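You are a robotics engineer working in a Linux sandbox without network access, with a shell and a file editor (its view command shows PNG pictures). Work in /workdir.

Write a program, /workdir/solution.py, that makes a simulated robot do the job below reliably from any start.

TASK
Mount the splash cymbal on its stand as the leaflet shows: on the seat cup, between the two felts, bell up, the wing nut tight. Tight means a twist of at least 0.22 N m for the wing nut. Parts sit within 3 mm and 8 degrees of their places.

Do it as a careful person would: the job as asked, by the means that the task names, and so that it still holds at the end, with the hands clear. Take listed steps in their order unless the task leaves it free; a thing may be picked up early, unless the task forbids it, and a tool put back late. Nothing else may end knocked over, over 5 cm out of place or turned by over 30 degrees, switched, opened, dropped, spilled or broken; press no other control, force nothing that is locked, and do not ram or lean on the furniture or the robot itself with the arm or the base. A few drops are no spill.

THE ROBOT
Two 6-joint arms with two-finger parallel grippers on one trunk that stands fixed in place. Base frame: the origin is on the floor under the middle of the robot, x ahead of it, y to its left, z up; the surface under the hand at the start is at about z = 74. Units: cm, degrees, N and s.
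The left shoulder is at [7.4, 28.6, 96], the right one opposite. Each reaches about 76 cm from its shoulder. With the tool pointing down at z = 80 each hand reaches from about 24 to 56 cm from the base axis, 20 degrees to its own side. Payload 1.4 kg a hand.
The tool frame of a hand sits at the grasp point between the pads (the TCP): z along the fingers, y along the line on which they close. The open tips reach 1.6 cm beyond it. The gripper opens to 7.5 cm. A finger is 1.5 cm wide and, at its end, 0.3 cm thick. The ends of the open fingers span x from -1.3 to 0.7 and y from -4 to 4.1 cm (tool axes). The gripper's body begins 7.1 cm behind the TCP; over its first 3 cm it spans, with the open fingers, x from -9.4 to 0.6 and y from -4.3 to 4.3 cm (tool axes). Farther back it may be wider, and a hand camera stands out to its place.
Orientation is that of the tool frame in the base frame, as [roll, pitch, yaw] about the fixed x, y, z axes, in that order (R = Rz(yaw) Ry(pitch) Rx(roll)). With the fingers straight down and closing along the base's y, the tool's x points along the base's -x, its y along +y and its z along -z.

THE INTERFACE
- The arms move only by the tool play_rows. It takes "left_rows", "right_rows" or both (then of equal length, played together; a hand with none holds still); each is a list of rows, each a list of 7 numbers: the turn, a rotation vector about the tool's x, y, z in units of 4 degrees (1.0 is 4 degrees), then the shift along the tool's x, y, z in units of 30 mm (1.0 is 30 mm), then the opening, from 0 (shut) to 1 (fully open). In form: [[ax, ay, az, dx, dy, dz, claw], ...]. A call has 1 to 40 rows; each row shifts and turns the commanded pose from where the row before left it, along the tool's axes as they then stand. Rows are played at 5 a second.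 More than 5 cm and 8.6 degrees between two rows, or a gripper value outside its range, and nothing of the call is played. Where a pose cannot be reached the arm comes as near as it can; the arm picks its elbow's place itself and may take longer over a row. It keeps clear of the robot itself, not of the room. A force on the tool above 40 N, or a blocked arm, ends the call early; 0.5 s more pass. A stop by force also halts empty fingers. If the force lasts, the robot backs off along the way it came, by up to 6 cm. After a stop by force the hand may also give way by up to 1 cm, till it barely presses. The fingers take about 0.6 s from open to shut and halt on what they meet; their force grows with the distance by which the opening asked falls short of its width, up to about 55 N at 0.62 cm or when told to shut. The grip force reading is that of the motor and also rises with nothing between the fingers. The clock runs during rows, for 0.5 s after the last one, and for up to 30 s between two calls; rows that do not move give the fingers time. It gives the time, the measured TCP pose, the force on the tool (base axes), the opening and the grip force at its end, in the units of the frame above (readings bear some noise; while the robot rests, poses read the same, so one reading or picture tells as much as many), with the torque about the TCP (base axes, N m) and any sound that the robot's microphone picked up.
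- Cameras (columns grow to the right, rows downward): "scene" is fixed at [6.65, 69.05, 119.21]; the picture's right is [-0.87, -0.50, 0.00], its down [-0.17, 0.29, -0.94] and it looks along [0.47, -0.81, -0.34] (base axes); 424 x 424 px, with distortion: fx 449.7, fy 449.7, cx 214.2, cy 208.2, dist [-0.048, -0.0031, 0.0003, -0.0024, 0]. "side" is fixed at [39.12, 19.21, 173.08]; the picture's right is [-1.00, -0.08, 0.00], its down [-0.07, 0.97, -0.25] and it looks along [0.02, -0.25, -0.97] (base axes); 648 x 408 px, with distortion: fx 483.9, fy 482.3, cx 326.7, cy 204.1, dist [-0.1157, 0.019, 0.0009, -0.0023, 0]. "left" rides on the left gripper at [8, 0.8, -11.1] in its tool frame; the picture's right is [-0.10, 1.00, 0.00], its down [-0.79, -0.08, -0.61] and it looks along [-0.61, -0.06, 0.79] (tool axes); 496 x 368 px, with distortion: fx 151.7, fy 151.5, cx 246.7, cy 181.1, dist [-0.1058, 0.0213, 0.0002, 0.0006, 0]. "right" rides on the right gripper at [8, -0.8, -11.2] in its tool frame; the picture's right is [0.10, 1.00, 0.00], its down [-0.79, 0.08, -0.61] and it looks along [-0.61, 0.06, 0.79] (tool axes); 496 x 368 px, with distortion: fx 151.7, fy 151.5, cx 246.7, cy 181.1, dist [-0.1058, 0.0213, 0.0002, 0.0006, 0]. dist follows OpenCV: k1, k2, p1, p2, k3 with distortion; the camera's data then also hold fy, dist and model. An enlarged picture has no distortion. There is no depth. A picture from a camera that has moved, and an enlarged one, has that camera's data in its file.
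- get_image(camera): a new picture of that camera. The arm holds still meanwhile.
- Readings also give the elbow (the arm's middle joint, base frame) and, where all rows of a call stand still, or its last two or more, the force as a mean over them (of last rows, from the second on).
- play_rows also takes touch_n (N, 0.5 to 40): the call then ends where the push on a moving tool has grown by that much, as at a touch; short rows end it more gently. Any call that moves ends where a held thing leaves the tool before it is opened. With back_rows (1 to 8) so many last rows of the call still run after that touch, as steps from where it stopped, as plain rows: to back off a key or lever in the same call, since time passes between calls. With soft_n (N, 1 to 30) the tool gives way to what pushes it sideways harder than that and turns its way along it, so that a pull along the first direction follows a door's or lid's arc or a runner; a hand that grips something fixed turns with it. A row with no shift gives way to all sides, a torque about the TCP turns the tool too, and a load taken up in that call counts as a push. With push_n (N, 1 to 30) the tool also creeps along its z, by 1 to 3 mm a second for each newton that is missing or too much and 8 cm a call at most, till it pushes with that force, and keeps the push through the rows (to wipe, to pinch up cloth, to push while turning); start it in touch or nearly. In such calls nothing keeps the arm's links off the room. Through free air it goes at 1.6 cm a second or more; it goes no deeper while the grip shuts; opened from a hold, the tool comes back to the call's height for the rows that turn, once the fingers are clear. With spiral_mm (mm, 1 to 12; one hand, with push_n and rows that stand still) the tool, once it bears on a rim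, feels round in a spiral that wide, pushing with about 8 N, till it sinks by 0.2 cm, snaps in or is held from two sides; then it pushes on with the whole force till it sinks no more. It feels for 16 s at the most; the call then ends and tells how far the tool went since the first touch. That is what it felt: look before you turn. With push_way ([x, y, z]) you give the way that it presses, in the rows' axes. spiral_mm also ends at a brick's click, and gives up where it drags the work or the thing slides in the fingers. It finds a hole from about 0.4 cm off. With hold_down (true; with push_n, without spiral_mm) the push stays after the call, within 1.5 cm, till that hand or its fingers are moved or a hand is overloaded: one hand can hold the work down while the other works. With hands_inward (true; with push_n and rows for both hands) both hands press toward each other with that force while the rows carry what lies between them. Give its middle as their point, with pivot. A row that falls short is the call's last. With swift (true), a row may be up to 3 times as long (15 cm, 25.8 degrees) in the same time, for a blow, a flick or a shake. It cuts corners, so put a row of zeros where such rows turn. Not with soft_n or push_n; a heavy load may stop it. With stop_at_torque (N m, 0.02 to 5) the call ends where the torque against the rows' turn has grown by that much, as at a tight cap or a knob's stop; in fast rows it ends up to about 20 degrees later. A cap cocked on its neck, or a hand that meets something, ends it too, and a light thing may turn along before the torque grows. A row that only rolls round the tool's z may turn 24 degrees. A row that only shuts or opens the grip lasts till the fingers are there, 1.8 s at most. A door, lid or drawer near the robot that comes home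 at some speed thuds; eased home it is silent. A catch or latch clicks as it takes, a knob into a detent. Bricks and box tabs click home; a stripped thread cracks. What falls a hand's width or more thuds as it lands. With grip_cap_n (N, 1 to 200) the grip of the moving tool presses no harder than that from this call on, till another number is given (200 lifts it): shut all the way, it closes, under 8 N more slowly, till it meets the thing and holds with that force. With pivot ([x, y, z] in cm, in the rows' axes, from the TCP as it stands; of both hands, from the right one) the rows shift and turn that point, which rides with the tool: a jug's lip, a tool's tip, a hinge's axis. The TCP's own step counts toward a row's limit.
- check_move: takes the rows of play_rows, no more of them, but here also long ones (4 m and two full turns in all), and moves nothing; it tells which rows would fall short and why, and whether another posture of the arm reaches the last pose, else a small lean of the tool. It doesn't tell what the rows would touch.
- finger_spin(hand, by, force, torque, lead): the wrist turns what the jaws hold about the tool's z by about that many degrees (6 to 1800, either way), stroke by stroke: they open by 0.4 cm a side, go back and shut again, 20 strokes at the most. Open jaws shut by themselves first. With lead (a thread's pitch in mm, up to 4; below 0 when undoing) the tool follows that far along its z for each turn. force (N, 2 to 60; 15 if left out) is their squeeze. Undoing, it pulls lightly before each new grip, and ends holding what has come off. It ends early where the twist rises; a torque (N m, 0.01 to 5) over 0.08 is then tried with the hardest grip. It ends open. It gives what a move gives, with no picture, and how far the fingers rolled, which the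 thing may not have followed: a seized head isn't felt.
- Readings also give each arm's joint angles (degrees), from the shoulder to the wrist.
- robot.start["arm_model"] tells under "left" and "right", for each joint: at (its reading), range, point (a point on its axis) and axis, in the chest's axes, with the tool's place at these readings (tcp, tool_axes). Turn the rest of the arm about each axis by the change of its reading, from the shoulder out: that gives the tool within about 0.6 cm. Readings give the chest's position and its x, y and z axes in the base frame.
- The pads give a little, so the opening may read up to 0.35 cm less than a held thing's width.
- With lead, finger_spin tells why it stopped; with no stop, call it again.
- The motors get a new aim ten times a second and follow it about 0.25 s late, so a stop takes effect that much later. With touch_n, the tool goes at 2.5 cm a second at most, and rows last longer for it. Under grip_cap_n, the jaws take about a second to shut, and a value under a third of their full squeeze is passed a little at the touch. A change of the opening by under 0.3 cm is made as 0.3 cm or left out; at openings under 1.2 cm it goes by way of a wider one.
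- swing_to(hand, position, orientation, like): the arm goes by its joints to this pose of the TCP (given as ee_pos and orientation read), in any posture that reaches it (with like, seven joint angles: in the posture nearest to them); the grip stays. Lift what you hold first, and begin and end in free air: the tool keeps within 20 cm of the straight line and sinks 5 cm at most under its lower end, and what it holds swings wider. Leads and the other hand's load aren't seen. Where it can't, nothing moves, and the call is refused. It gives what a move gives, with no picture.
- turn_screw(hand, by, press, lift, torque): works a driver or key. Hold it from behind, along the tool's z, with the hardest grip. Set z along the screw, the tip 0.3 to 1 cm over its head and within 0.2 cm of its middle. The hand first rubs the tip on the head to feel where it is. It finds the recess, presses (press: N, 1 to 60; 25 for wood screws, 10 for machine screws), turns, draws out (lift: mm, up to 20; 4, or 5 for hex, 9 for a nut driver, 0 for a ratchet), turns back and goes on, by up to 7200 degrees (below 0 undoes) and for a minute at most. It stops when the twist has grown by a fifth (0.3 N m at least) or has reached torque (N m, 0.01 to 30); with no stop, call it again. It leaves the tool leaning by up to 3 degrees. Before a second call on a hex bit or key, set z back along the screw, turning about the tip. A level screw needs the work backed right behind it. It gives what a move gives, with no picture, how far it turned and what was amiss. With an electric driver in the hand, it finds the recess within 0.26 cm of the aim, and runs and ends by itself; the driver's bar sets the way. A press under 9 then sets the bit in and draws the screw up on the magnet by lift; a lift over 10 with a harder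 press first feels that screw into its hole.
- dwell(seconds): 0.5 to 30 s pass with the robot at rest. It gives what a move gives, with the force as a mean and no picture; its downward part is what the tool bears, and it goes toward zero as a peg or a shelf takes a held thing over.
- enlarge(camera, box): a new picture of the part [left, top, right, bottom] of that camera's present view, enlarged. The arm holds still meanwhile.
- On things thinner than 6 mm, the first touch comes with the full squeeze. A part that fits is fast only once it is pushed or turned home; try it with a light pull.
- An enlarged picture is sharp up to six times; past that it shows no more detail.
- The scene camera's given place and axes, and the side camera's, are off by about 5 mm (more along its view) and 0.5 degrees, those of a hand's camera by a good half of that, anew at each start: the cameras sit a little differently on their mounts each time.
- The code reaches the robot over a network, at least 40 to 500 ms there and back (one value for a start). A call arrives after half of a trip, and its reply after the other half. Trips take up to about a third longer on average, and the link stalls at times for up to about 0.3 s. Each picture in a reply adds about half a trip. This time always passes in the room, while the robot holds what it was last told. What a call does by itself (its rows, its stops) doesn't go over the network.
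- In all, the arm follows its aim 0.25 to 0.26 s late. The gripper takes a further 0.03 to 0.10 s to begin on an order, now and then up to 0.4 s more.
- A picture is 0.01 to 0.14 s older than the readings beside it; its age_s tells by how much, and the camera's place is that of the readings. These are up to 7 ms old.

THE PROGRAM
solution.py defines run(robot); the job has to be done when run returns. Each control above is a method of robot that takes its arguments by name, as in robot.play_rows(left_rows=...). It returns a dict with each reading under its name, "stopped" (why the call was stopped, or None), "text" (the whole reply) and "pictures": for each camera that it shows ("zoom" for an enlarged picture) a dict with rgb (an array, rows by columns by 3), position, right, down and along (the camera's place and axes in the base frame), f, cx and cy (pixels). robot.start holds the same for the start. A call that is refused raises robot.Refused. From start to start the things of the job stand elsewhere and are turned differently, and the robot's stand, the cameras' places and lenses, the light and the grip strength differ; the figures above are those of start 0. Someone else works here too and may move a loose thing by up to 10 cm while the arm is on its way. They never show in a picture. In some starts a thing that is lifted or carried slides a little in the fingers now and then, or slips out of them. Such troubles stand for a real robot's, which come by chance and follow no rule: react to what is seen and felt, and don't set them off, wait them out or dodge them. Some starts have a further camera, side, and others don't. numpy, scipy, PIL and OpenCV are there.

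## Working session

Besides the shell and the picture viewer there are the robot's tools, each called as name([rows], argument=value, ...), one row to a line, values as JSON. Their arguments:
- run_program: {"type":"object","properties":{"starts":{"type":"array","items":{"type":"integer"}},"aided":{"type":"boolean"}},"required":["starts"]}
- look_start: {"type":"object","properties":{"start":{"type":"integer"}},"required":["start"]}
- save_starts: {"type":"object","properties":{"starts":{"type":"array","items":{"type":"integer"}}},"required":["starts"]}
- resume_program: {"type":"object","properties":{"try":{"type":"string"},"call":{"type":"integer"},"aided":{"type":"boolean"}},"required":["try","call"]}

Start 0 reads:
time_s: 0.0
left_ee_pos: [26.87, 4.44, 97.85]
left_orientation: [-179.3, -0.1, 179.7]
left_wrist_force: [-0.2, -0.1, 0.1]
left_torque: [-0.02, -0.03, 0.0]
left_width: 7.49
left_grasp_force: 0.1
left_joint angles: [45.1, 18.9, 0.0, 82.8, 77.9, 89.5, 44.8]
left_elbow: [13.49, 22.5, 121.01]
right_ee_pos: [27.97, -18.28, 101.1]
right_orientation: [179.6, 0.0, 180.0]
right_wrist_force: [0.0, 0.2, 0.3]
right_torque: [0.01, -0.01, -0.03]
right_width: 7.49
right_grasp_force: 0.0
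right_joint angles: [23.8, 3.8, 0.0, 93.6, 82.4, 89.7, 23.8]
right_elbow: [9.41, -28.48, 122.29]
chest position: [0.0, -0.02, 96.0]
chest axes: [[1.0, -0.0002, 0.0], [0.0002, 1.0, 0.0], [0.0, 0.0, 1.0]]
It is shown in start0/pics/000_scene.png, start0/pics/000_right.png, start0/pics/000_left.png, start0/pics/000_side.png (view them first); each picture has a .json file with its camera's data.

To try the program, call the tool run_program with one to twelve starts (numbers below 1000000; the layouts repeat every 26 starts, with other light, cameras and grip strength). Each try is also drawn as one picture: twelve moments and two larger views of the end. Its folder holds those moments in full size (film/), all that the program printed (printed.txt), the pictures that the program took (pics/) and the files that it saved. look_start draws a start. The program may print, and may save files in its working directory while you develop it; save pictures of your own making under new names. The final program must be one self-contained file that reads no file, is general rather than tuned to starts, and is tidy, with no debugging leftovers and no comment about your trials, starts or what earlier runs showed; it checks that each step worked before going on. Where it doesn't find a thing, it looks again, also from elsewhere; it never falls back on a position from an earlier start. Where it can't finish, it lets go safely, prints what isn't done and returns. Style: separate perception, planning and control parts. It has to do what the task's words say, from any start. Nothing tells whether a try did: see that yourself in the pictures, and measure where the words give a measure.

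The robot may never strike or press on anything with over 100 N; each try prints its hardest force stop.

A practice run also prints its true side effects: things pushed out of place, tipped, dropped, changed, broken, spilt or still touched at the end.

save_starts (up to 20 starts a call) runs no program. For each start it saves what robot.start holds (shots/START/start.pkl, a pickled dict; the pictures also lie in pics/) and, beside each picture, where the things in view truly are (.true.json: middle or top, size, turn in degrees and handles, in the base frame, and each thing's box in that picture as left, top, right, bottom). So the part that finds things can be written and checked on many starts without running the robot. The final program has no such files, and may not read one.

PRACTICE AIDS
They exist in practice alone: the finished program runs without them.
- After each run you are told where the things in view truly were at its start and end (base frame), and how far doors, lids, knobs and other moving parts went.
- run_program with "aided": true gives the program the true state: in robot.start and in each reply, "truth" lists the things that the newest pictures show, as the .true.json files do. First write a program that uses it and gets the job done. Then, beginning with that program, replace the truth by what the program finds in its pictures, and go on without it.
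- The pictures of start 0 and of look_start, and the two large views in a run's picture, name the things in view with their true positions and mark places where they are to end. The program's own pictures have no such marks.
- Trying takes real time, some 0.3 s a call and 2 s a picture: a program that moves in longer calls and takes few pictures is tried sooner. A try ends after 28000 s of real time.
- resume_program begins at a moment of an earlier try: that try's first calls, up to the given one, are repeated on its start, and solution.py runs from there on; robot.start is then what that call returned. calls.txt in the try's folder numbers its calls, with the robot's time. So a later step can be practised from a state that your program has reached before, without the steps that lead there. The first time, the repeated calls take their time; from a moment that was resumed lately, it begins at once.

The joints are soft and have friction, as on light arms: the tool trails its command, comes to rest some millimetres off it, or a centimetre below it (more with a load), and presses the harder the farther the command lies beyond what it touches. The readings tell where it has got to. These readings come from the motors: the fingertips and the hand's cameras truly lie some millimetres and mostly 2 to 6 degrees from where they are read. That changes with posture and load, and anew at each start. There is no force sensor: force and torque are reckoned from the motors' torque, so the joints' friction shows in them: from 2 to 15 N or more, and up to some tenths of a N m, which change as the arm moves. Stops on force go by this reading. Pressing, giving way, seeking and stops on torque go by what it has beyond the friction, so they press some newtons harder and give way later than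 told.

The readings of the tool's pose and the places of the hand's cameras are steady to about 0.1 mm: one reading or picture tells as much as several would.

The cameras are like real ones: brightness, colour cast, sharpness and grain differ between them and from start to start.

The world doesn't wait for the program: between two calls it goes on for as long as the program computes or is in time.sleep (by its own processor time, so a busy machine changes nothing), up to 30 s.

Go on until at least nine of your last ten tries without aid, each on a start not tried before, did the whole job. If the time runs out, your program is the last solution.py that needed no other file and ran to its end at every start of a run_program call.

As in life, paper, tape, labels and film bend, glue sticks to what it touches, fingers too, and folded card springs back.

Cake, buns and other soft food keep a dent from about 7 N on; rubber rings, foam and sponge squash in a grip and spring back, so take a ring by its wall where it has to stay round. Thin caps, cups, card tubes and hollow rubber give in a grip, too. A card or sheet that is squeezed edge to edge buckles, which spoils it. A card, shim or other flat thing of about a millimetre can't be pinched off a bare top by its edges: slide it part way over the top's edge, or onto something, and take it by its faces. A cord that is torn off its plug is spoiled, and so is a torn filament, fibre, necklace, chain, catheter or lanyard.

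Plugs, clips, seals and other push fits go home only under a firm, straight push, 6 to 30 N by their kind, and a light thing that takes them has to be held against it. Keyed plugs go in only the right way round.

```bash
cd /workdir; ls -laR . | head -50; for f in start0/pics/*.json; do echo $f; cat $f; echo; done; nproc; free -g; python3 -c "import cv2, scipy, numpy; print(cv2.__version__, scipy.__version__, numpy.__version__)"; pip list 2>/dev/null
```

```text
.:
total 16
drwxr-xr-x  4 agent agent 4096 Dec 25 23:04 .
drwxr-xr-x 22 root  root  4096 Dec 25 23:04 ..
drwxr-xr-x  2 agent agent 4096 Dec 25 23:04 pics
drwxr-xr-x  3 agent agent 4096 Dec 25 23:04 start0

./pics:
total 8
drwxr-xr-x 2 agent agent 4096 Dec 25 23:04 .
drwxr-xr-x 4 agent agent 4096 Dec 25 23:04 ..

./start0:
total 12
drwxr-xr-x 3 agent agent 4096 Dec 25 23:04 .
drwxr-xr-x 4 agent agent 4096 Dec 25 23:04 ..
drwxr-xr-x 2 agent agent 4096 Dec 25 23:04 pics

./start0/pics:
total 1160
drwxr-xr-x 2 agent agent   4096 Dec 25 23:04 .
drwxr-xr-x 3 agent agent   4096 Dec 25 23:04 ..
-rw-r--r-- 1 agent agent    273 Jan  1  1970 000_left.json
-rw-r--r-- 1 agent agent 264223 Jan  1  1970 000_left.png
-rw-r--r-- 1 agent agent    272 Jan  1  1970 000_right.json
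-rw-r--r-- 1 agent agent 254245 Jan  1  1970 000_right.png
-rw-r--r-- 1 agent agent    275 Jan  1  1970 000_scene.json
-rw-r--r-- 1 agent agent 248840 Jan  1  1970 000_scene.png
-rw-r--r-- 1 agent agent    273 Jan  1  1970 000_side.json
-rw-r--r-- 1 agent agent 389066 Jan  1  1970 000_side.png
start0/pics/000_left.json
{"position": [18.95, 5.43, 108.94], "right": [0.1024, 0.9947, -0.01], "down": [0.7868, -0.0748, 0.6126], "along": [0.6086, -0.0705, -0.7904], "f": 151.7, "cx": 246.7, "cy": 181.1, "fy": 151.5, "dist": [-0.1058, 0.0213, 0.0002, 0.0006, 0], "model": "radial", "age_s": 0.026}
start0/pics/000_right.json
{"position": [19.85, -19.1, 112.31], "right": [-0.0988, 0.9951, 0.008], "down": [0.7856, 0.0731, 0.6143], "along": [0.6107, 0.0669, -0.789], "f": 151.7, "cx": 246.7, "cy": 181.1, "fy": 151.5, "dist": [-0.1058, 0.0213, 0.0002, 0.0006, 0], "model": "radial", "age_s": 0.026}
start0/pics/000_scene.json
{"position": [6.65, 69.05, 119.21], "right": [-0.8658, -0.5004, 0.0], "down": [-0.1696, 0.2934, -0.9408], "along": [0.4708, -0.8146, -0.3389], "f": 449.7, "cx": 214.2, "cy": 208.2, "fy": 449.7, "dist": [-0.048, -0.0031, 0.0003, -0.0024, 0], "model": "radial", "age_s": 0.035}
start0/pics/000_side.json
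{"position": [39.12, 19.21, 173.08], "right": [-0.997, -0.0768, 0.0], "down": [-0.0744, 0.9651, -0.2511], "along": [0.0193, -0.2504, -0.968], "f": 483.9, "cx": 326.7, "cy": 204.1, "fy": 482.3, "dist": [-0.1157, 0.019, 0.0009, -0.0023, 0], "model": "radial", "age_s": 0.025}
2
               total        used        free      shared  buff/cache   available
Mem:               3           0           3           0           0           3
Swap:              0           0           0
4.12.0 1.16.1 2.3.5
```

View /workdir/start0/pics/000_scene.png

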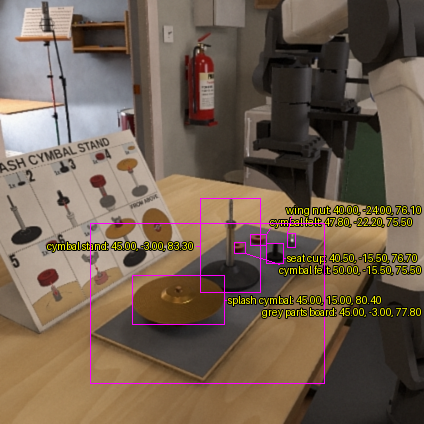

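View /workdir/start0/pics/000_side.png

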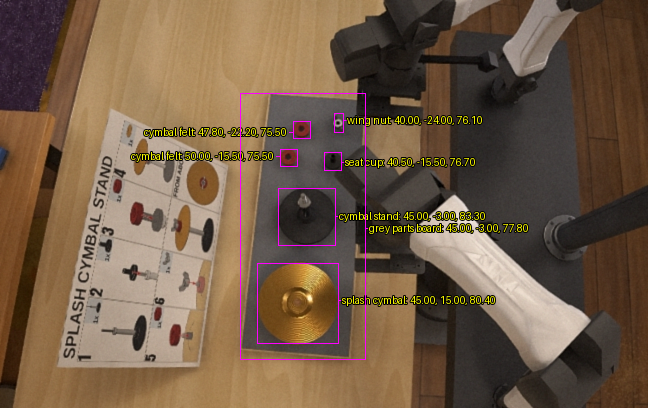

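View /workdir/start0/pics/000_left.png

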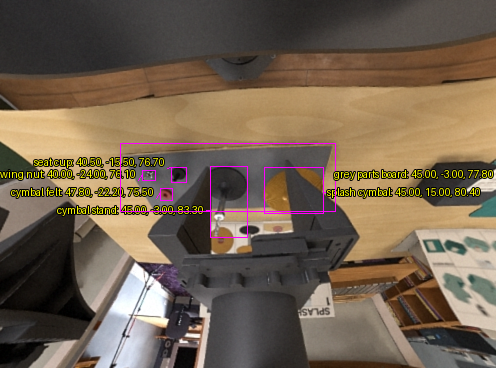

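View /workdir/start0/pics/000_right.png

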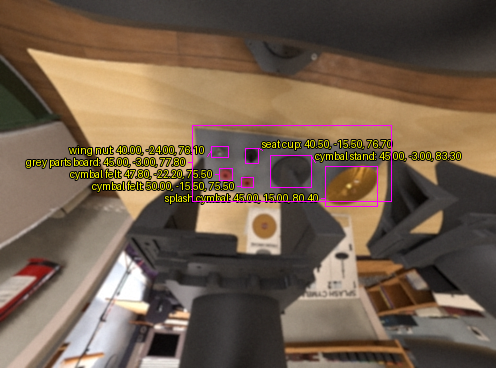

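save_starts(starts=[0,1,2,3,4,5,6,7,8,9,10,11,12])

```text
shots/0: start.pkl, pics/000_scene.true.json, pics/000_right.true.json, pics/000_left.true.json, pics/000_side.true.json
shots/1: start.pkl, pics/000_scene.true.json, pics/000_right.true.json, pics/000_left.true.json, pics/000_side.true.json
shots/2: start.pkl, pics/000_scene.true.json, pics/000_right.true.json, pics/000_left.true.json, pics/000_side.true.json
shots/3: start.pkl, pics/000_scene.true.json, pics/000_right.true.json, pics/000_left.true.json, pics/000_side.true.json
shots/4: start.pkl, pics/000_scene.true.json, pics/000_right.true.json, pics/000_left.true.json, pics/000_side.true.json
shots/5: start.pkl, pics/000_scene.true.json, pics/000_right.true.json, pics/000_left.true.json, pics/000_side.true.json
shots/6: start.pkl, pics/000_scene.true.json, pics/000_right.true.json, pics/000_left.true.json, pics/000_side.true.json
shots/7: start.pkl, pics/000_scene.true.json, pics/000_right.true.json, pics/000_left.true.json, pics/000_side.true.json
shots/8: start.pkl, pics/000_scene.true.json, pics/000_right.true.json, pics/000_left.true.json, pics/000_side.true.json
shots/9: start.pkl, pics/000_scene.true.json, pics/000_right.true.json, pics/000_left.true.json, pics/000_side.true.json
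shots/10: start.pkl, pics/000_scene.true.json, pics/000_right.true.json, pics/000_left.true.json, pics/000_side.true.json
shots/11: start.pkl, pics/000_scene.true.json, pics/000_right.true.json, pics/000_left.true.json, pics/000_side.true.json
shots/12: start.pkl, pics/000_scene.true.json, pics/000_right.true.json, pics/000_left.true.json, pics/000_side.true.json
```

```bash
cd /workdir; ls -R shots/0; cat shots/0/pics/000_side.true.json; python3 -c "
import pickle
d=pickle.load(open('shots/0/start.pkl','rb'))
for k,v in d.items():
    if k=='pictures':
        for c,p in v.items(): print(c,{a:(b if a!='rgb' else b.shape) for a,b in p.items()})
    else: print(k,':',v)
"
```

```text
shots/0:
pics
start.pkl

shots/0/pics:
000_left.json
000_left.png
000_left.true.json
000_right.json
000_right.png
000_right.true.json
000_scene.json
000_scene.png
000_scene.true.json
000_side.json
000_side.png
000_side.true.json
{"time_s": 0.0, "things": [{"name": "seat cup", "centre": [40.5, -15.5, 76.7], "size": [3.8, 3.8, 3.6], "yaw": -90.0, "tilt": 0, "foot_top_z": [74.9, 78.5], "box": [324, 152, 341, 170]}, {"name": "cymbal felt", "centre": [50.0, -15.5, 75.5], "size": [3.6, 3.4, 1.2], "yaw": -90.0, "tilt": 0, "foot_top_z": [74.9, 76.1], "box": [280, 149, 297, 166]}, {"name": "splash cymbal", "centre": [45.0, 15.0, 80.4], "size": [15.2, 14.8, 1.4], "yaw": -90.0, "tilt": 0, "foot_top_z": [79.7, 81.1], "box": [257, 263, 338, 343]}, {"name": "cymbal felt", "centre": [47.8, -22.2, 75.5], "size": [3.6, 3.4, 1.2], "yaw": -54.0, "tilt": 0, "foot_top_z": [74.9, 76.1], "box": [293, 121, 310, 138]}, {"name": "wing nut", "centre": [40.0, -24.0, 76.1], "size": [4.6, 1.9, 2.4], "yaw": -65.0, "tilt": 0, "foot_top_z": [74.9, 77.3], "box": [334, 113, 343, 132]}, {"name": "cymbal stand", "centre": [45.0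, -3.0, 83.3], "size": [12.0, 12.0, 16.9], "yaw": -90.0, "tilt": 0, "foot_top_z": [74.9, 91.8], "box": [278, 188, 335, 245]}, {"name": "grey parts board", "centre": [45.0, -3.0, 77.8], "size": [56.0, 22.0, 7.7], "yaw": -90.0, "tilt": 0, "foot_top_z": [74.0, 81.7], "box": [240, 93, 365, 359]}]}stopped : None
text : time_s: 0.0
left_ee_pos: [26.87, 4.44, 97.85]
left_orientation: [-179.3, -0.1, 179.7]
left_wrist_force: [-0.2, -0.1, 0.1]
left_torque: [-0.02, -0.03, 0.0]
left_width: 7.49
left_grasp_force: 0.1
left_joint angles: [45.1, 18.9, 0.0, 82.8, 77.9, 89.5, 44.8]
left_elbow: [13.49, 22.5, 121.01]
right_ee_pos: [27.97, -18.28, 101.1]
right_orientation: [179.6, 0.0, 180.0]
right_wrist_force: [0.0, 0.2, 0.3]
right_torque: [0.01, -0.01, -0.03]
right_width: 7.49
right_grasp_force: 0.0
right_joint angles: [23.8, 3.8, 0.0, 93.6, 82.4, 89.7, 23.8]
right_elbow: [9.41, -28.48, 122.29]
chest position: [0.0, -0.02, 96.0]
chest axes: [[1.0, -0.0002, 0.0], [0.0002, 1.0, 0.0], [0.0, 0.0, 1.0]]
time_s : 0.0
left_ee_pos : [26.87, 4.44, 97.85]
left_orientation : [-179.3, -0.1, 179.7]
left_wrist_force : [-0.2, -0.1, 0.1]
left_torque : [-0.02, -0.03, 0.0]
left_width : 7.49
left_grasp_force : 0.1
left_joint angles : [45.1, 18.9, 0.0, 82.8, 77.9, 89.5, 44.8]
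left_elbow : [13.49, 22.5, 121.01]
right_ee_pos : [27.97, -18.28, 101.1]
right_orientation : [179.6, 0.0, 180.0]
right_wrist_force : [0.0, 0.2, 0.3]
right_torque : [0.01, -0.01, -0.03]
right_width : 7.49
right_grasp_force : 0.0
right_joint angles : [23.8, 3.8, 0.0, 93.6, 82.4, 89.7, 23.8]
right_elbow : [9.41, -28.48, 122.29]
chest position : [0.0, -0.02, 96.0]
chest axes : [[1.0, -0.0002, 0.0], [0.0002, 1.0, 0.0], [0.0, 0.0, 1.0]]
scene {'position': array([  6.65,  69.05, 119.21]), 'right': array([-0.8658, -0.5004,  0.    ]), 'down': array([-0.1696,  0.2934, -0.9408]), 'along': array([ 0.4708, -0.8146, -0.3389]), 'f': 449.7, 'cx': 214.2, 'cy': 208.2, 'fy': 449.7, 'dist': array([-0.048 , -0.0031,  0.0003, -0.0024,  0.    ]), 'model': 'radial', 'age_s': 0.035, 'rgb': (424, 424, 3)}
right {'position': array([ 19.85, -19.1 , 112.31]), 'right': array([-0.0988,  0.9951,  0.008 ]), 'down': array([0.7856, 0.0731, 0.6143]), 'along': array([ 0.6107,  0.0669, -0.789 ]), 'f': 151.7, 'cx': 246.7, 'cy': 181.1, 'fy': 151.5, 'dist': array([-0.1058,  0.0213,  0.0002,  0.0006,  0.    ]), 'model': 'radial', 'age_s': 0.026, 'rgb': (368, 496, 3)}
left {'position': array([ 18.95,   5.43, 108.94]), 'right': array([ 0.1024,  0.9947, -0.01  ]), 'down': array([ 0.7868, -0.0748,  0.6126]), 'along': array([ 0.6086, -0.0705, -0.7904]), 'f': 151.7, 'cx': 246.7, 'cy': 181.1, 'fy': 151.5, 'dist': array([-0.1058,  0.0213,  0.0002,  0.0006,  0.    ]), 'model': 'radial', 'age_s': 0.026, 'rgb': (368, 496, 3)}
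side {'position': array([ 39.12,  19.21, 173.08]), 'right': array([-0.997 , -0.0768,  0.    ]), 'down': array([-0.0744,  0.9651, -0.2511]), 'along': array([ 0.0193, -0.2504, -0.968 ]), 'f': 483.9, 'cx': 326.7, 'cy': 204.1, 'fy': 482.3, 'dist': array([-0.1157,  0.019 ,  0.0009, -0.0023,  0.    ]), 'model': 'radial', 'age_s': 0.025, 'rgb': (408, 648, 3)}
arm_model : {'left': {'at': [45.12, 18.95, 0.0, 82.77, 77.89, 89.46, 44.82], 'range': [[-148.0, 173.0], [-88.0, 118.0], [0.0, 0.0], [2.0, 175.0], [-88.0, 88.0], [2.0, 178.0], [-118.0, 118.0]], 'point': [[6.0, 30.0, -4.09], [7.41, 28.58, 0.0], [7.41, 28.58, 0.0], [13.46, 22.51, 24.97], [31.24, 4.64, 25.87], [34.07, 1.81, 18.49], [31.28, 4.57, 14.94]], 'axis': [[0.0, 0.0, -1.0], [0.7086, 0.7056, 0.0], [0.0, 0.0, 0.0], [0.7086, 0.7056, 0.0], [0.7086, 0.7056, 0.0], [0.7056, -0.7086, 0.0068], [0.0019, 0.0115, 0.9999]], 'slides': [False, False, False, False, False, False, False], 'tcp': [26.85, 4.44, 1.85], 'tool_axes': [[-1.0, 0.0053, 0.0018], [0.0053, 0.9999, -0.0115], [-0.0019, -0.0115, -0.9999]]}, 'right': {'at': [23.79, 3.76, 0.0, 93.63, 82.43, 89.66, 23.76], 'range': [[-148.0, 173.0], [-88.0, 118.0], [0.0, 0.0], [2.0, 175.0], [-88.0, 88.0], [2.0, 178.0], [-118.0, 118.0]], 'point': [[6.0, -30.0, -4.09], [7.83, -29.19, 0.0], [7.83, -29.19, 0.0], [9.41, -28.49, 26.34], [32.35, -18.38, 29.14], [35.99, -16.78, 21.75], [32.37, -18.35, 18.21]], 'axis': [[0.0, 0.0, 1.0], [-0.4034, 0.915, 0.0], [0.0, 0.0, 0.0], [-0.4034, 0.915, 0.0], [-0.4034, 0.915, 0.0], [-0.915, -0.4034, -0.0031], [0.0004, 0.0067, -1.0]], 'slides': [False, False, False, False, False, False, False], 'tcp': [27.98, -18.26, 5.11], 'tool_axes': [[-1.0, -0.0006, -0.0004], [-0.0006, 1.0, 0.0067], [0.0004, 0.0067, -1.0]]}}
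```

```bash
cd /workdir; python3 -c "
import json,glob,pickle
for s in range(13):
    th={}
    d=pickle.load(open(f'shots/{s}/start.pkl','rb'))
    print('start',s, d['left_ee_pos'], d['right_ee_pos'], d['chest position'], list(d['pictures']))
    for c in ('scene','side'):
        if c in d['pictures']:
            p=d['pictures'][c]; print('  ',c,p['position'],p['along'],p['f'],p['rgb'].shape)
    p=d['pictures']['left']; print('  ',p['f'],p['rgb'].shape,p['dist'])
    for f in glob.glob(f'shots/{s}/pics/*.true.json'):
        for t in json.load(open(f))['things']:
            th[(t['name'],tuple(t['centre']))]=t
    for k in sorted(th): t=th[k]; print('    ',t['name'],t['centre'],t['size'],t['yaw'],t['foot_top_z'])
"
python3 -c "
import cv2,numpy as np,os
ims=[cv2.resize(cv2.imread(f'/workdir/shots/{s}/pics/000_scene.png'),(424,424)) for s in range(12)]
cv2.imwrite('/workdir/pics/m.png',np.vstack([np.hstack(ims[i:i+4]) for i in (0,4,8)]))
"
```

```text
start 0 [26.87, 4.44, 97.85] [27.97, -18.28, 101.1] [0.0, -0.02, 96.0] ['scene', 'right', 'left', 'side']
   scene [  6.65  69.05 119.21] [ 0.4708 -0.8146 -0.3389] 449.7 (424, 424, 3)
   side [ 39.12  19.21 173.08] [ 0.0193 -0.2504 -0.968 ] 483.9 (408, 648, 3)
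   151.7 (368, 496, 3) [-0.1058  0.0213  0.0002  0.0006  0.    ]
     cymbal felt [47.8, -22.2, 75.5] [3.6, 3.4, 1.2] -54.0 [74.9, 76.1]
     cymbal felt [50.0, -15.5, 75.5] [3.6, 3.4, 1.2] -90.0 [74.9, 76.1]
     cymbal stand [45.0, -3.0, 83.3] [12.0, 12.0, 16.9] -90.0 [74.9, 91.8]
     grey parts board [45.0, -3.0, 77.8] [56.0, 22.0, 7.7] -90.0 [74.0, 81.7]
     seat cup [40.5, -15.5, 76.7] [3.8, 3.8, 3.6] -90.0 [74.9, 78.5]
     splash cymbal [45.0, 15.0, 80.4] [15.2, 14.8, 1.4] -90.0 [79.7, 81.1]
     wing nut [40.0, -24.0, 76.1] [4.6, 1.9, 2.4] -65.0 [74.9, 77.3]
start 1 [27.33, 2.54, 97.84] [29.51, -25.68, 100.44] [0.01, -0.02, 96.0] ['scene', 'right', 'left', 'side']
   scene [ 16.23 -71.89 117.26] [ 0.3553  0.8658 -0.3524] 515.0 (424, 424, 3)
   side [ 32.06  -3.84 171.52] [ 0.1403 -0.0016 -0.9901] 480.3 (408, 648, 3)
   151.7 (368, 496, 3) [-0.1058  0.0213  0.0002  0.0006  0.    ]
     cymbal felt [54.0, -24.0, 75.5] [3.6, 3.4, 1.2] -90.0 [74.9, 76.1]
     cymbal felt [55.1, -17.3, 75.5] [3.6, 3.4, 1.2] 28.0 [74.9, 76.1]
     cymbal stand [50.0, -3.0, 83.3] [12.0, 12.0, 16.9] -90.0 [74.9, 91.8]
     grey parts board [50.0, -3.0, 77.8] [56.0, 22.0, 7.7] -90.0 [74.0, 81.7]
     seat cup [45.5, -15.5, 76.7] [3.8, 3.8, 3.6] -90.0 [74.9, 78.5]
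     splash cymbal [50.0, 15.0, 80.4] [15.2, 14.8, 1.4] -90.0 [79.7, 81.1]
     wing nut [45.0, -24.0, 76.1] [4.6, 1.9, 2.4] -65.0 [74.9, 77.3]
start 2 [25.59, 10.28, 102.87] [29.71, -15.38, 97.73] [0.01, 0.0, 96.01] ['scene', 'right', 'left', 'side']
   scene [ -1.6  142.73 136.96] [ 0.3395 -0.8942 -0.2917] 542.0 (424, 424, 3)
   side [ 24.61  16.04 168.46] [ 0.2441 -0.15   -0.9581] 402.0 (408, 648, 3)
   151.7 (368, 496, 3) [-0.1058  0.0213  0.0002  0.0006  0.    ]
     cymbal felt [52.5, -18.6, 75.5] [3.6, 3.4, 1.2] 59.0 [74.9, 76.1]
     cymbal felt [55.3, -8.7, 75.5] [3.6, 3.4, 1.2] 7.0 [74.9, 76.1]
     cymbal stand [50.0, 2.0, 83.3] [12.0, 12.0, 16.9] -90.0 [74.9, 91.8]
     grey parts board [50.0, 2.0, 77.8] [56.0, 22.0, 7.7] -90.0 [74.0, 81.7]
     seat cup [45.5, -10.5, 76.7] [3.8, 3.8, 3.6] -90.0 [74.9, 78.5]
     splash cymbal [50.0, 20.0, 80.4] [15.2, 14.8, 1.4] -90.0 [79.7, 81.1]
     wing nut [45.0, -19.0, 76.1] [4.6, 1.9, 2.4] -65.0 [74.9, 77.3]
start 3 [31.23, 11.55, 97.82] [33.64, -20.6, 97.7] [-0.01, -0.0, 96.0] ['scene', 'right', 'left', 'side']
   scene [ 40.7   82.37 118.44] [ 0.0804 -0.9385 -0.3359] 369.1 (424, 424, 3)
   side [ 12.39  18.63 205.91] [ 0.2703 -0.1151 -0.9559] 497.3 (408, 648, 3)
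   151.7 (368, 496, 3) [-0.1058  0.0213  0.0002  0.0006  0.    ]
     cymbal felt [49.0, -19.0, 75.5] [3.6, 3.4, 1.2] -90.0 [74.9, 76.1]
     cymbal felt [50.0, -10.5, 75.5] [3.6, 3.4, 1.2] -90.0 [74.9, 76.1]
     cymbal stand [45.0, 2.0, 83.3] [12.0, 12.0, 16.9] -90.0 [74.9, 91.8]
     grey parts board [45.0, 2.0, 77.8] [56.0, 22.0, 7.7] -90.0 [74.0, 81.7]
     seat cup [41.7, -10.3, 76.7] [3.8, 3.8, 3.6] -16.0 [74.9, 78.5]
     splash cymbal [45.0, 20.0, 80.4] [15.2, 14.8, 1.4] -90.0 [79.7, 81.1]
     wing nut [40.0, -19.0, 76.1] [4.6, 1.9, 2.4] -65.0 [74.9, 77.3]
start 4 [25.57, 9.38, 101.38] [34.02, -19.94, 97.9] [0.0, 0.01, 96.0] ['scene', 'right', 'left', 'side']
   scene [  38.28 -102.32  123.86] [ 0.0199  0.9447 -0.3273] 542.0 (424, 424, 3)
   side [ 28.97  -6.95 169.46] [ 0.1226  0.1565 -0.98  ] 381.0 (408, 648, 3)
   151.7 (368, 496, 3) [-0.1058  0.0213  0.0002  0.0006  0.    ]
     cymbal felt [47.3, -12.1, 75.5] [3.6, 3.4, 1.2] 96.0 [74.9, 76.1]
     cymbal felt [50.0, -5.5, 75.5] [3.6, 3.4, 1.2] -90.0 [74.9, 76.1]
     cymbal stand [45.0, 7.0, 83.3] [12.0, 12.0, 16.9] -90.0 [74.9, 91.8]
     grey parts board [45.0, 7.0, 77.8] [56.0, 22.0, 7.7] -90.0 [74.0, 81.7]
     seat cup [39.7, -7.1, 76.7] [3.8, 3.8, 3.6] -104.0 [74.9, 78.5]
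     splash cymbal [45.0, 25.0, 80.4] [15.2, 14.8, 1.4] -90.0 [79.7, 81.1]
     wing nut [40.0, -14.0, 76.1] [4.6, 1.9, 2.4] -65.0 [74.9, 77.3]
start 5 [30.26, 14.34, 97.69] [31.4, -11.78, 97.73] [0.01, 0.0, 95.99] ['scene', 'right', 'left', 'side']
   scene [ -3.37  72.66 111.14] [ 0.489  -0.8268 -0.2778] 426.3 (424, 424, 3)
   side [  3.49  36.95 197.44] [ 0.2854 -0.2762 -0.9178] 497.3 (408, 648, 3)
   151.7 (368, 496, 3) [-0.1058  0.0213  0.0002  0.0006  0.    ]
     cymbal felt [42.5, -11.6, 75.5] [3.6, 3.4, 1.2] -135.0 [74.9, 76.1]
     cymbal felt [45.0, -5.5, 75.5] [3.6, 3.4, 1.2] -90.0 [74.9, 76.1]
     cymbal stand [40.0, 7.0, 83.3] [12.0, 12.0, 16.9] -90.0 [74.9, 91.8]
     grey parts board [40.0, 7.0, 77.8] [56.0, 22.0, 7.7] -90.0 [74.0, 81.7]
     leaflet [69.8, 8.9, 87.3] [42.0, 19.3, 26.5] -87.0 [74.0, 100.5]
     seat cup [35.5, -5.5, 76.7] [3.8, 3.8, 3.6] -90.0 [74.9, 78.5]
     splash cymbal [40.0, 25.0, 80.4] [15.2, 14.8, 1.4] -90.0 [79.7, 81.1]
     wing nut [35.0, -14.0, 76.1] [4.6, 1.9, 2.4] -65.0 [74.9, 77.3]
start 6 [31.4, 11.98, 97.69] [29.53, -15.71, 97.69] [0.02, -0.01, 96.0] ['scene', 'right', 'left', 'side']
   scene [ -4.02  72.22 121.08] [ 0.4652 -0.7906 -0.3981] 484.4 (424, 424, 3)
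   side [  5.65  20.48 205.13] [ 0.2934 -0.1798 -0.9389] 497.3 (408, 648, 3)
   151.7 (368, 496, 3) [-0.1058  0.0213  0.0002  0.0006  0.    ]
     cymbal felt [42.6, -15.4, 75.5] [3.6, 3.4, 1.2] 73.0 [74.9, 76.1]
     cymbal felt [45.0, -5.5, 75.5] [3.6, 3.4, 1.2] -90.0 [74.9, 76.1]
     cymbal stand [40.0, 7.0, 83.3] [12.0, 12.0, 16.9] -90.0 [74.9, 91.8]
     grey parts board [40.0, 7.0, 77.8] [56.0, 22.0, 7.7] -90.0 [74.0, 81.7]
     seat cup [37.0, -6.3, 76.7] [3.8, 3.8, 3.6] -19.0 [74.9, 78.5]
     splash cymbal [40.0, 25.0, 80.4] [15.2, 14.8, 1.4] -90.0 [79.7, 81.1]
     wing nut [35.0, -14.0, 76.1] [4.6, 1.9, 2.4] -65.0 [74.9, 77.3]
start 7 [31.43, 10.93, 97.82] [30.7, -12.89, 97.7] [0.02, -0.0, 95.99] ['scene', 'right', 'left', 'side']
   scene [ -23.47 -128.14  136.97] [ 0.4371  0.848  -0.2997] 542.0 (424, 424, 3)
   side [ 61.54   1.74 173.55] [-0.2177  0.0664 -0.9737] 398.9 (408, 648, 3)
   151.7 (368, 496, 3) [-0.1058  0.0213  0.0002  0.0006  0.    ]
     cymbal felt [50.0, -5.5, 75.5] [3.6, 3.4, 1.2] -90.0 [74.9, 76.1]
     cymbal felt [50.8, -12.1, 75.5] [3.6, 3.4, 1.2] -4.0 [74.9, 76.1]
     cymbal stand [45.0, 7.0, 83.3] [12.0, 12.0, 16.9] -90.0 [74.9, 91.8]
     grey parts board [45.0, 7.0, 77.8] [56.0, 22.0, 7.7] -90.0 [74.0, 81.7]
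     seat cup [41.4, -6.7, 76.7] [3.8, 3.8, 3.6] 14.0 [74.9, 78.5]
     splash cymbal [45.0, 25.0, 80.4] [15.2, 14.8, 1.4] -90.0 [79.7, 81.1]
     wing nut [40.0, -14.0, 76.1] [4.6, 1.9, 2.4] -65.0 [74.9, 77.3]
start 8 [26.4, 7.52, 100.94] [34.08, -20.02, 97.68] [0.0, -0.0, 95.99] ['scene', 'right', 'left', 'side']
   scene [ 27.14 148.88 135.86] [ 0.12   -0.95   -0.2882] 542.0 (424, 424, 3)
   side [ 68.02 -14.05 167.14] [-0.2988  0.2222 -0.9281] 384.5 (408, 648, 3)
   151.7 (368, 496, 3) [-0.1058  0.0213  0.0002  0.0006  0.    ]
     cymbal felt [49.0, -19.0, 75.5] [3.6, 3.4, 1.2] -90.0 [74.9, 76.1]
     cymbal felt [50.0, -10.5, 75.5] [3.6, 3.4, 1.2] -90.0 [74.9, 76.1]
     cymbal stand [45.0, 2.0, 83.3] [12.0, 12.0, 16.9] -90.0 [74.9, 91.8]
     grey parts board [45.0, 2.0, 77.8] [56.0, 22.0, 7.7] -90.0 [74.0, 81.7]
     seat cup [41.3, -10.6, 76.7] [3.8, 3.8, 3.6] 149.0 [74.9, 78.5]
     splash cymbal [45.0, 20.0, 80.4] [15.2, 14.8, 1.4] -90.0 [79.7, 81.1]
     wing nut [40.9, -21.1, 75.8] [4.6, 1.9, 2.4] -122.0 [74.9, 76.8]
start 9 [26.64, 6.55, 97.73] [24.22, -48.55, 97.5] [-0.0, -0.01, 96.0] ['scene', 'right', 'left', 'side']
   scene [ -73.78 -110.48  143.57] [ 0.6895  0.6463 -0.3271] 542.0 (424, 424, 3)
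   side [ 31.62  19.26 175.78] [ 0.134  -0.2037 -0.9698] 412.2 (408, 648, 3)
   151.7 (368, 496, 3) [-0.1058  0.0213  0.0002  0.0006  0.    ]
     cymbal felt [52.2, -18.7, 75.5] [3.6, 3.4, 1.2] -63.0 [74.9, 76.1]
     cymbal felt [55.0, -10.5, 75.5] [3.6, 3.4, 1.2] -90.0 [74.9, 76.1]
     cymbal stand [50.0, 2.0, 83.3] [12.0, 12.0, 16.9] -90.0 [74.9, 91.8]
     grey parts board [50.0, 2.0, 77.8] [56.0, 22.0, 7.7] -90.0 [74.0, 81.7]
     seat cup [45.5, -10.5, 76.7] [3.8, 3.8, 3.6] -90.0 [74.9, 78.5]
     splash cymbal [50.0, 20.0, 80.4] [15.2, 14.8, 1.4] -90.0 [79.7, 81.1]
     wing nut [45.0, -19.0, 76.1] [4.6, 1.9, 2.4] -65.0 [74.9, 77.3]
start 10 [26.88, 5.58, 97.81] [30.01, -25.64, 99.7] [-0.02, 0.02, 95.99] ['scene', 'right', 'left', 'side']
   scene [ 20.53 -78.8  113.52] [ 0.2496  0.9223 -0.2949] 459.5 (424, 424, 3)
   side [ 24.17   0.36 174.12] [ 0.2167 -0.039  -0.9755] 456.5 (408, 648, 3)
   151.7 (368, 496, 3) [-0.1058  0.0213  0.0002  0.0006  0.    ]
     cymbal felt [49.0, -24.0, 75.5] [3.6, 3.4, 1.2] -90.0 [74.9, 76.1]
     cymbal felt [50.0, -15.5, 75.5] [3.6, 3.4, 1.2] -90.0 [74.9, 76.1]
     cymbal stand [45.0, -3.0, 83.3] [12.0, 12.0, 16.9] -90.0 [74.9, 91.8]
     grey parts board [45.0, -3.0, 77.8] [56.0, 22.0, 7.7] -90.0 [74.0, 81.7]
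     seat cup [40.5, -15.5, 76.7] [3.8, 3.8, 3.6] -90.0 [74.9, 78.5]
     splash cymbal [45.0, 15.0, 80.4] [15.2, 14.8, 1.4] -90.0 [79.7, 81.1]
     wing nut [40.5, -23.4, 75.8] [4.6, 1.9, 2.4] 112.0 [74.9, 76.8]
start 11 [27.27, 2.92, 97.82] [32.15, -22.82, 97.71] [0.01, -0.0, 95.99] ['scene', 'right', 'left', 'side']
   scene [  9.26  58.35 120.22] [ 0.5162 -0.7742 -0.3663] 455.1 (424, 424, 3)
   side [ 33.05  14.08 170.08] [ 0.1658 -0.2046 -0.9647] 412.8 (408, 648, 3)
   151.7 (368, 496, 3) [-0.1058  0.0213  0.0002  0.0006  0.    ]
     cymbal felt [54.0, -29.0, 75.5] [3.6, 3.4, 1.2] -90.0 [74.9, 76.1]
     cymbal felt [55.0, -20.5, 75.5] [3.6, 3.4, 1.2] -90.0 [74.9, 76.1]
     cymbal stand [50.0, -8.0, 83.3] [12.0, 12.0, 16.9] -90.0 [74.9, 91.8]
     grey parts board [50.0, -8.0, 77.8] [56.0, 22.0, 7.7] -90.0 [74.0, 81.7]
     seat cup [44.3, -19.3, 76.7] [3.8, 3.8, 3.6] -155.0 [74.9, 78.5]
     splash cymbal [50.0, 10.0, 80.4] [15.2, 14.8, 1.4] -90.0 [79.7, 81.1]
     wing nut [45.0, -29.0, 76.1] [4.6, 1.9, 2.4] -65.0 [74.9, 77.3]
start 12 [30.67, 13.52, 97.75] [31.44, -11.59, 97.77] [-0.02, 0.01, 96.01] ['scene', 'right', 'left', 'side']
   scene [ -9.75 103.83 123.87] [ 0.4853 -0.8183 -0.308 ] 542.0 (424, 424, 3)
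   side [ 50.32  19.38 170.85] [-0.1028 -0.148  -0.9836] 397.6 (408, 648, 3)
   151.7 (368, 496, 3) [-0.1058  0.0213  0.0002  0.0006  0.    ]
     cymbal felt [49.0, -14.0, 75.5] [3.6, 3.4, 1.2] -90.0 [74.9, 76.1]
     cymbal felt [50.3, -7.1, 75.5] [3.6, 3.4, 1.2] -150.0 [74.9, 76.1]
     cymbal stand [45.0, 7.0, 83.3] [12.0, 12.0, 16.9] -90.0 [74.9, 91.8]
     grey parts board [45.0, 7.0, 77.8] [56.0, 22.0, 7.7] -90.0 [74.0, 81.7]
     seat cup [40.5, -5.5, 76.7] [3.8, 3.8, 3.6] -90.0 [74.9, 78.5]
     splash cymbal [45.0, 25.0, 80.4] [15.2, 14.8, 1.4] -90.0 [79.7, 81.1]
     wing nut [42.8, -15.2, 75.8] [4.6, 1.9, 2.4] -29.0 [74.9, 76.8]
```

View /workdir/pics/m.png

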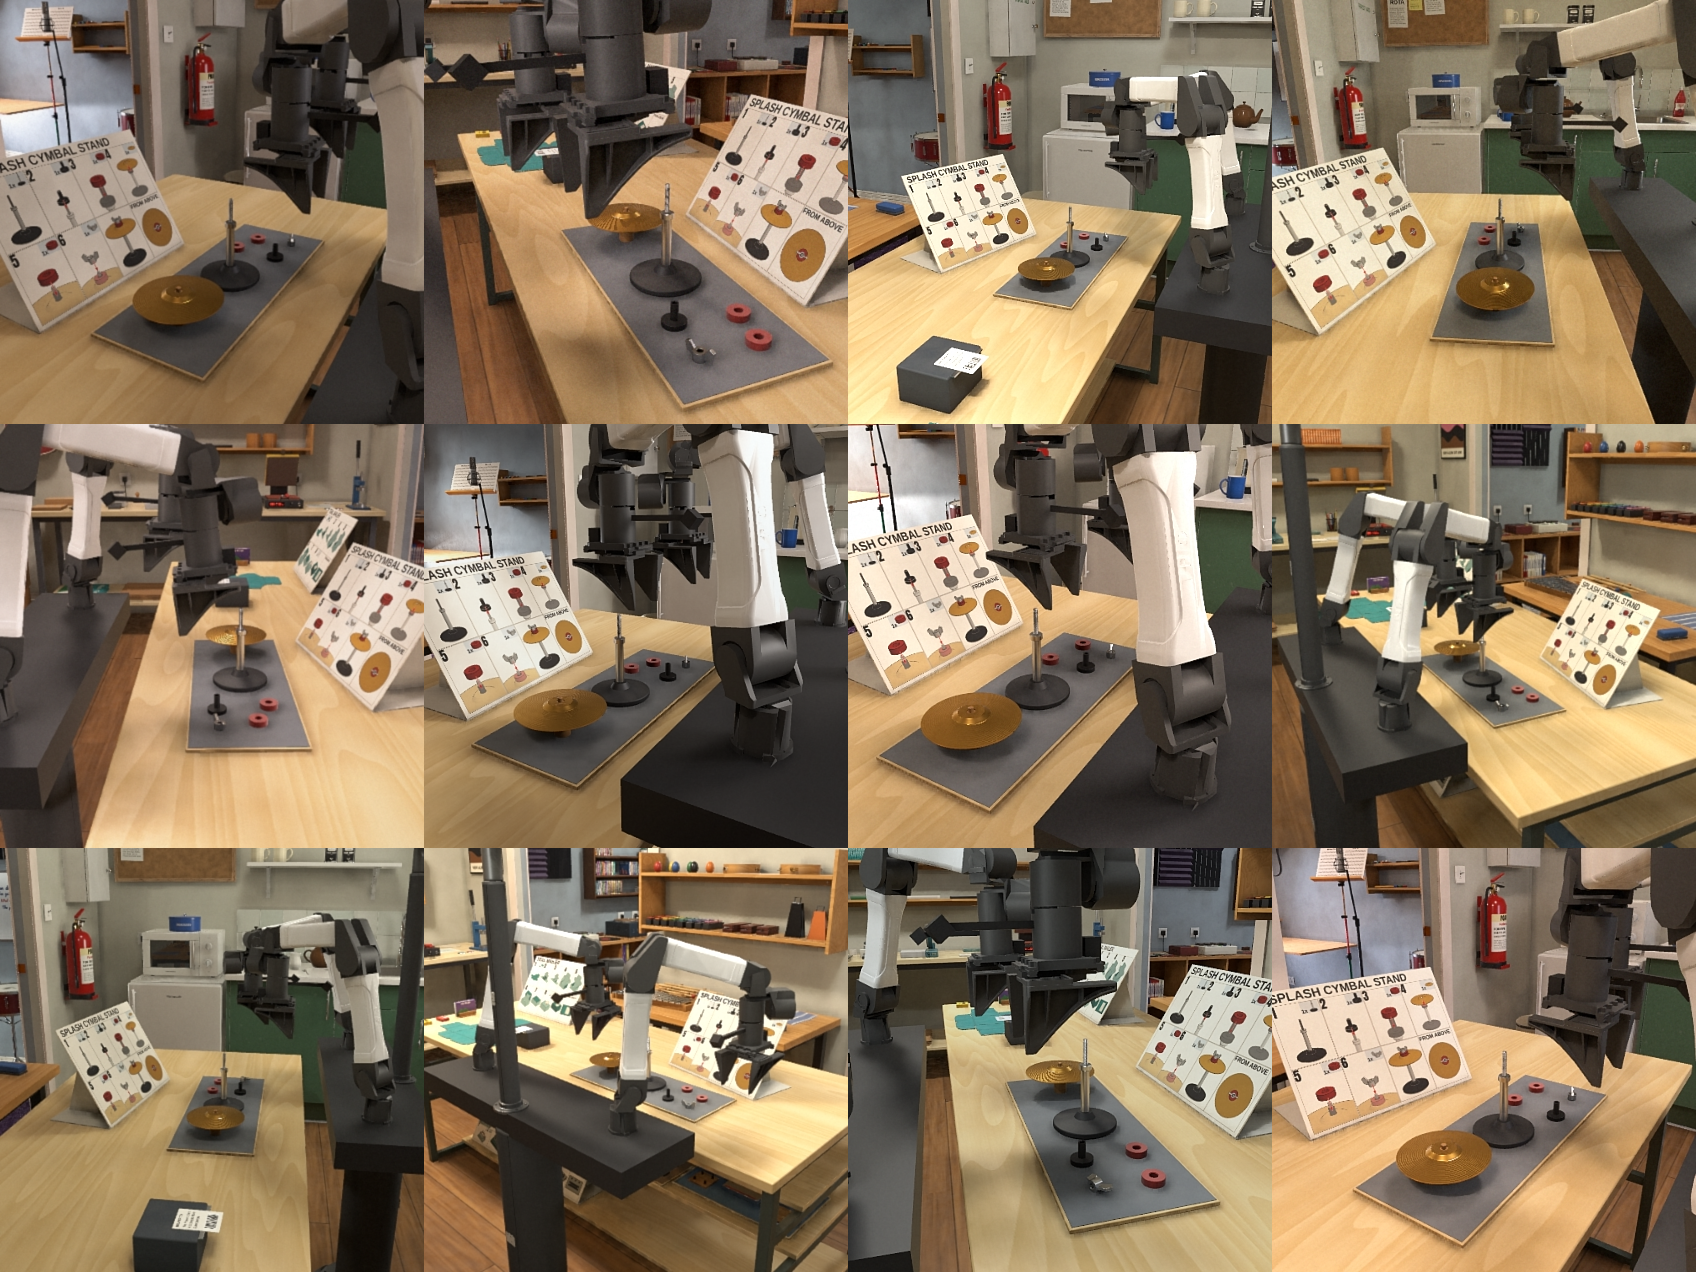

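```bash
cd /workdir; grep -o '"name": "wing nut[^}]*}' shots/*/pics/000_side.true.json; cat > solution.py <<'EOF'
import numpy as np, cv2
def run(robot):
    print(robot.start.keys())
    print(robot.start.get('truth'))
    i=0
    for cam,box in [('scene',[290,90,424,224]),('scene',[290,180,424,314]),('scene',[140,170,280,310]),('scene',[220,290,360,400]),('scene',[165,185,245,265]),('scene',[205,170,285,250]),('scene',[250,320,310,380]),('scene',[220,285,280,345]),('side',[90,100,240,240]),('side',[50,230,220,380])]:
        r=robot.enlarge(camera=cam,box=box)
        p=r['pictures']['zoom']
        print({k:(v if k!='rgb' else v.shape) for k,v in p.items()})
        print(r['text'])
EOF
```

```text
shots/0/pics/000_side.true.json:"name": "wing nut", "centre": [40.0, -24.0, 76.1], "size": [4.6, 1.9, 2.4], "yaw": -65.0, "tilt": 0, "foot_top_z": [74.9, 77.3], "box": [334, 113, 343, 132]}
shots/1/pics/000_side.true.json:"name": "wing nut", "centre": [45.0, -24.0, 76.1], "size": [4.6, 1.9, 2.4], "yaw": -65.0, "tilt": 0, "foot_top_z": [74.9, 77.3], "box": [418, 201, 438, 212]}
shots/10/pics/000_side.true.json:"name": "wing nut", "centre": [40.5, -23.4, 75.8], "size": [4.6, 1.9, 2.4], "yaw": 112.0, "tilt": 90, "foot_top_z": [74.9, 76.8], "box": [411, 201, 431, 216]}
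shots/11/pics/000_side.true.json:"name": "wing nut", "centre": [45.0, -29.0, 76.1], "size": [4.6, 1.9, 2.4], "yaw": -65.0, "tilt": 0, "foot_top_z": [74.9, 77.3], "box": [394, 134, 402, 151]}
shots/12/pics/000_side.true.json:"name": "wing nut", "centre": [42.8, -15.2, 75.8], "size": [4.6, 1.9, 2.4], "yaw": -29.0, "tilt": 90, "foot_top_z": [74.9, 76.8], "box": [265, 139, 282, 150]}
shots/2/pics/000_side.true.json:"name": "wing nut", "centre": [45.0, -19.0, 76.1], "size": [4.6, 1.9, 2.4], "yaw": -65.0, "tilt": 0, "foot_top_z": [74.9, 77.3], "box": [401, 165, 411, 180]}
shots/3/pics/000_side.true.json:"name": "wing nut", "centre": [40.0, -19.0, 76.1], "size": [4.6, 1.9, 2.4], "yaw": -65.0, "tilt": 0, "foot_top_z": [74.9, 77.3], "box": [406, 195, 418, 208]}
shots/4/pics/000_side.true.json:"name": "wing nut", "centre": [40.0, -14.0, 76.1], "size": [4.6, 1.9, 2.4], "yaw": -65.0, "tilt": 0, "foot_top_z": [74.9, 77.3], "box": [372, 269, 387, 278]}
shots/5/pics/000_side.true.json:"name": "wing nut", "centre": [35.0, -14.0, 76.1], "size": [4.6, 1.9, 2.4], "yaw": -65.0, "tilt": 0, "foot_top_z": [74.9, 77.3], "box": [375, 179, 383, 195]}
shots/6/pics/000_side.true.json:"name": "wing nut", "centre": [35.0, -14.0, 76.1], "size": [4.6, 1.9, 2.4], "yaw": -65.0, "tilt": 0, "foot_top_z": [74.9, 77.3], "box": [371, 211, 381, 226]}
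shots/7/pics/000_side.true.json:"name": "wing nut", "centre": [40.0, -14.0, 76.1], "size": [4.6, 1.9, 2.4], "yaw": -65.0, "tilt": 0, "foot_top_z": [74.9, 77.3], "box": [232, 220, 247, 234]}
shots/8/pics/000_side.true.json:"name": "wing nut", "centre": [40.9, -21.1, 75.8], "size": [4.6, 1.9, 2.4], "yaw": -122.0, "tilt": 90, "foot_top_z": [74.9, 76.8], "box": [226, 271, 245, 282]}
shots/9/pics/000_side.true.json:"name": "wing nut", "centre": [45.0, -19.0, 76.1], "size": [4.6, 1.9, 2.4], "yaw": -65.0, "tilt": 0, "foot_top_z": [74.9, 77.3], "box": [363, 141, 371, 158]}
```

run_program(starts=[1], aided=true)

```text
start 1: the program ran to its end; ended at 2 s after 10 calls; force stops 0; side effects: none; picture: runs/002_start1/film.png
truly, at the start (base frame, cm): seat cup middle [45.5, -15.5, 76.7], turned -90.0 degrees; cymbal felt middle [55.1, -17.3, 75.5], turned 28.0 degrees; splash cymbal middle [50.0, 15.0, 80.4], turned -90.0 degrees; cymbal felt middle [54.0, -24.0, 75.5], turned -90.0 degrees; wing nut middle [45.0, -24.0, 76.1], turned -65.0 degrees; cymbal stand middle [50.0, -3.0, 83.3], turned -90.0 degrees; grey parts board middle [50.0, -3.0, 77.8], turned -90.0 degrees
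truly, at the end (base frame, cm): seat cup middle [45.5, -15.5, 76.7], turned -90.0 degrees; cymbal felt middle [55.1, -17.3, 75.5], turned 28.0 degrees; splash cymbal middle [50.0, 15.0, 80.4], turned -90.0 degrees; cymbal felt middle [54.0, -24.0, 75.5], turned -90.0 degrees; wing nut middle [45.0, -24.0, 76.1], turned -65.0 degrees; cymbal stand middle [50.0, -3.0, 83.3], turned -90.0 degrees; grey parts board middle [50.0, -3.0, 77.8], turned -90.0 degrees
098, 'rgb': (424, 424, 3)}
3.10 times; it has an f, cx and cy of its own
{'position': array([ 16.23, -71.89, 117.26]), 'right': array([ 0.9251, -0.3796,  0.    ]), 'down': array([-0.1338, -0.326 , -0.9358]), 'along': array([ 0.3553,  0.8658, -0.3524]), 'f': 1554.9, 'cx': 224.3, 'cy': 115.5, 'age_s': 0.096, 'rgb': (424, 424, 3)}
3.02 times; it has an f, cx and cy of its own
{'position': array([ 16.23, -71.89, 117.26]), 'right': array([ 0.9251, -0.3796,  0.    ]), 'down': array([-0.1338, -0.326 , -0.9358]), 'along': array([ 0.3553,  0.8658, -0.3524]), 'f': 1537.5, 'cx': -17.6, 'cy': -200.2, 'age_s': 0.084, 'rgb': (424, 424, 3)}
2.99 times; it has an f, cx and cy of its own
{'position': array([ 16.23, -71.89, 117.26]), 'right': array([ 0.9251, -0.3796,  0.    ]), 'down': array([-0.1338, -0.326 , -0.9358]), 'along': array([ 0.3553,  0.8658, -0.3524]), 'f': 2726.4, 'cx': 260.4, 'cy': 122.8, 'age_s': 0.098, 'rgb': (424, 424, 3)}
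5.29 times; it has an f, cx and cy of its own
{'position': array([ 16.23, -71.89, 117.26]), 'right': array([ 0.9251, -0.3796,  0.    ]), 'down': array([-0.1338, -0.326 , -0.9358]), 'along': array([ 0.3553,  0.8658, -0.3524]), 'f': 2723.6, 'cx': 48.6, 'cy': 202.4, 'age_s': 0.079, 'rgb': (424, 424, 3)}
5.29 times; it has an f, cx and cy of its own
{'position': array([ 16.23, -71.89, 117.26]), 'right': array([ 0.9251, -0.3796,  0.    ]), 'down': array([-0.1338, -0.326 , -0.9358]), 'along': array([ 0.3553,  0.8658, -0.3524]), 'f': 3579.1, 'cx': -249.4, 'cy': -779.4, 'age_s': 0.093, 'rgb': (424, 424, 3)}
6.95 times; it has an f, cx and cy of its own
{'position': array([ 16.23, -71.89, 117.26]), 'right': array([ 0.9251, -0.3796,  0.    ]), 'down': array([-0.1338, -0.326 , -0.9358]), 'along': array([ 0.3553,  0.8658, -0.3524]), 'f': 3608.8, 'cx': -40.6, 'cy': -539.0, 'age_s': 0.097, 'rgb': (424, 424, 3)}
7.01 times; it has an f, cx and cy of its own
{'position': array([ 32.06,  -3.84, 171.52]), 'right': array([-0.0114, -0.9999,  0.    ]), 'down': array([-0.99  ,  0.0113, -0.1403]), 'along': array([ 0.1403, -0.0016, -0.9901]), 'f': 1360.6, 'cx': 793.0, 'cy': 306.0, 'age_s': 0.087, 'rgb': (411, 648, 3)}
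2.83 times; it has an f, cx and cy of its own
{'position': array([ 32.06,  -3.84, 171.52]), 'right': array([-0.0114, -0.9999,  0.    ]), 'down': array([-0.99  ,  0.0113, -0.1403]), 'along': array([ 0.1403, -0.0016, -0.9901]), 'f': 1234.9, 'cx': 835.8, 'cy': -67.1, 'age_s': 0.088, 'rgb': (411, 648, 3)}
2.57 times; it has an f, cx and cy of its own
```

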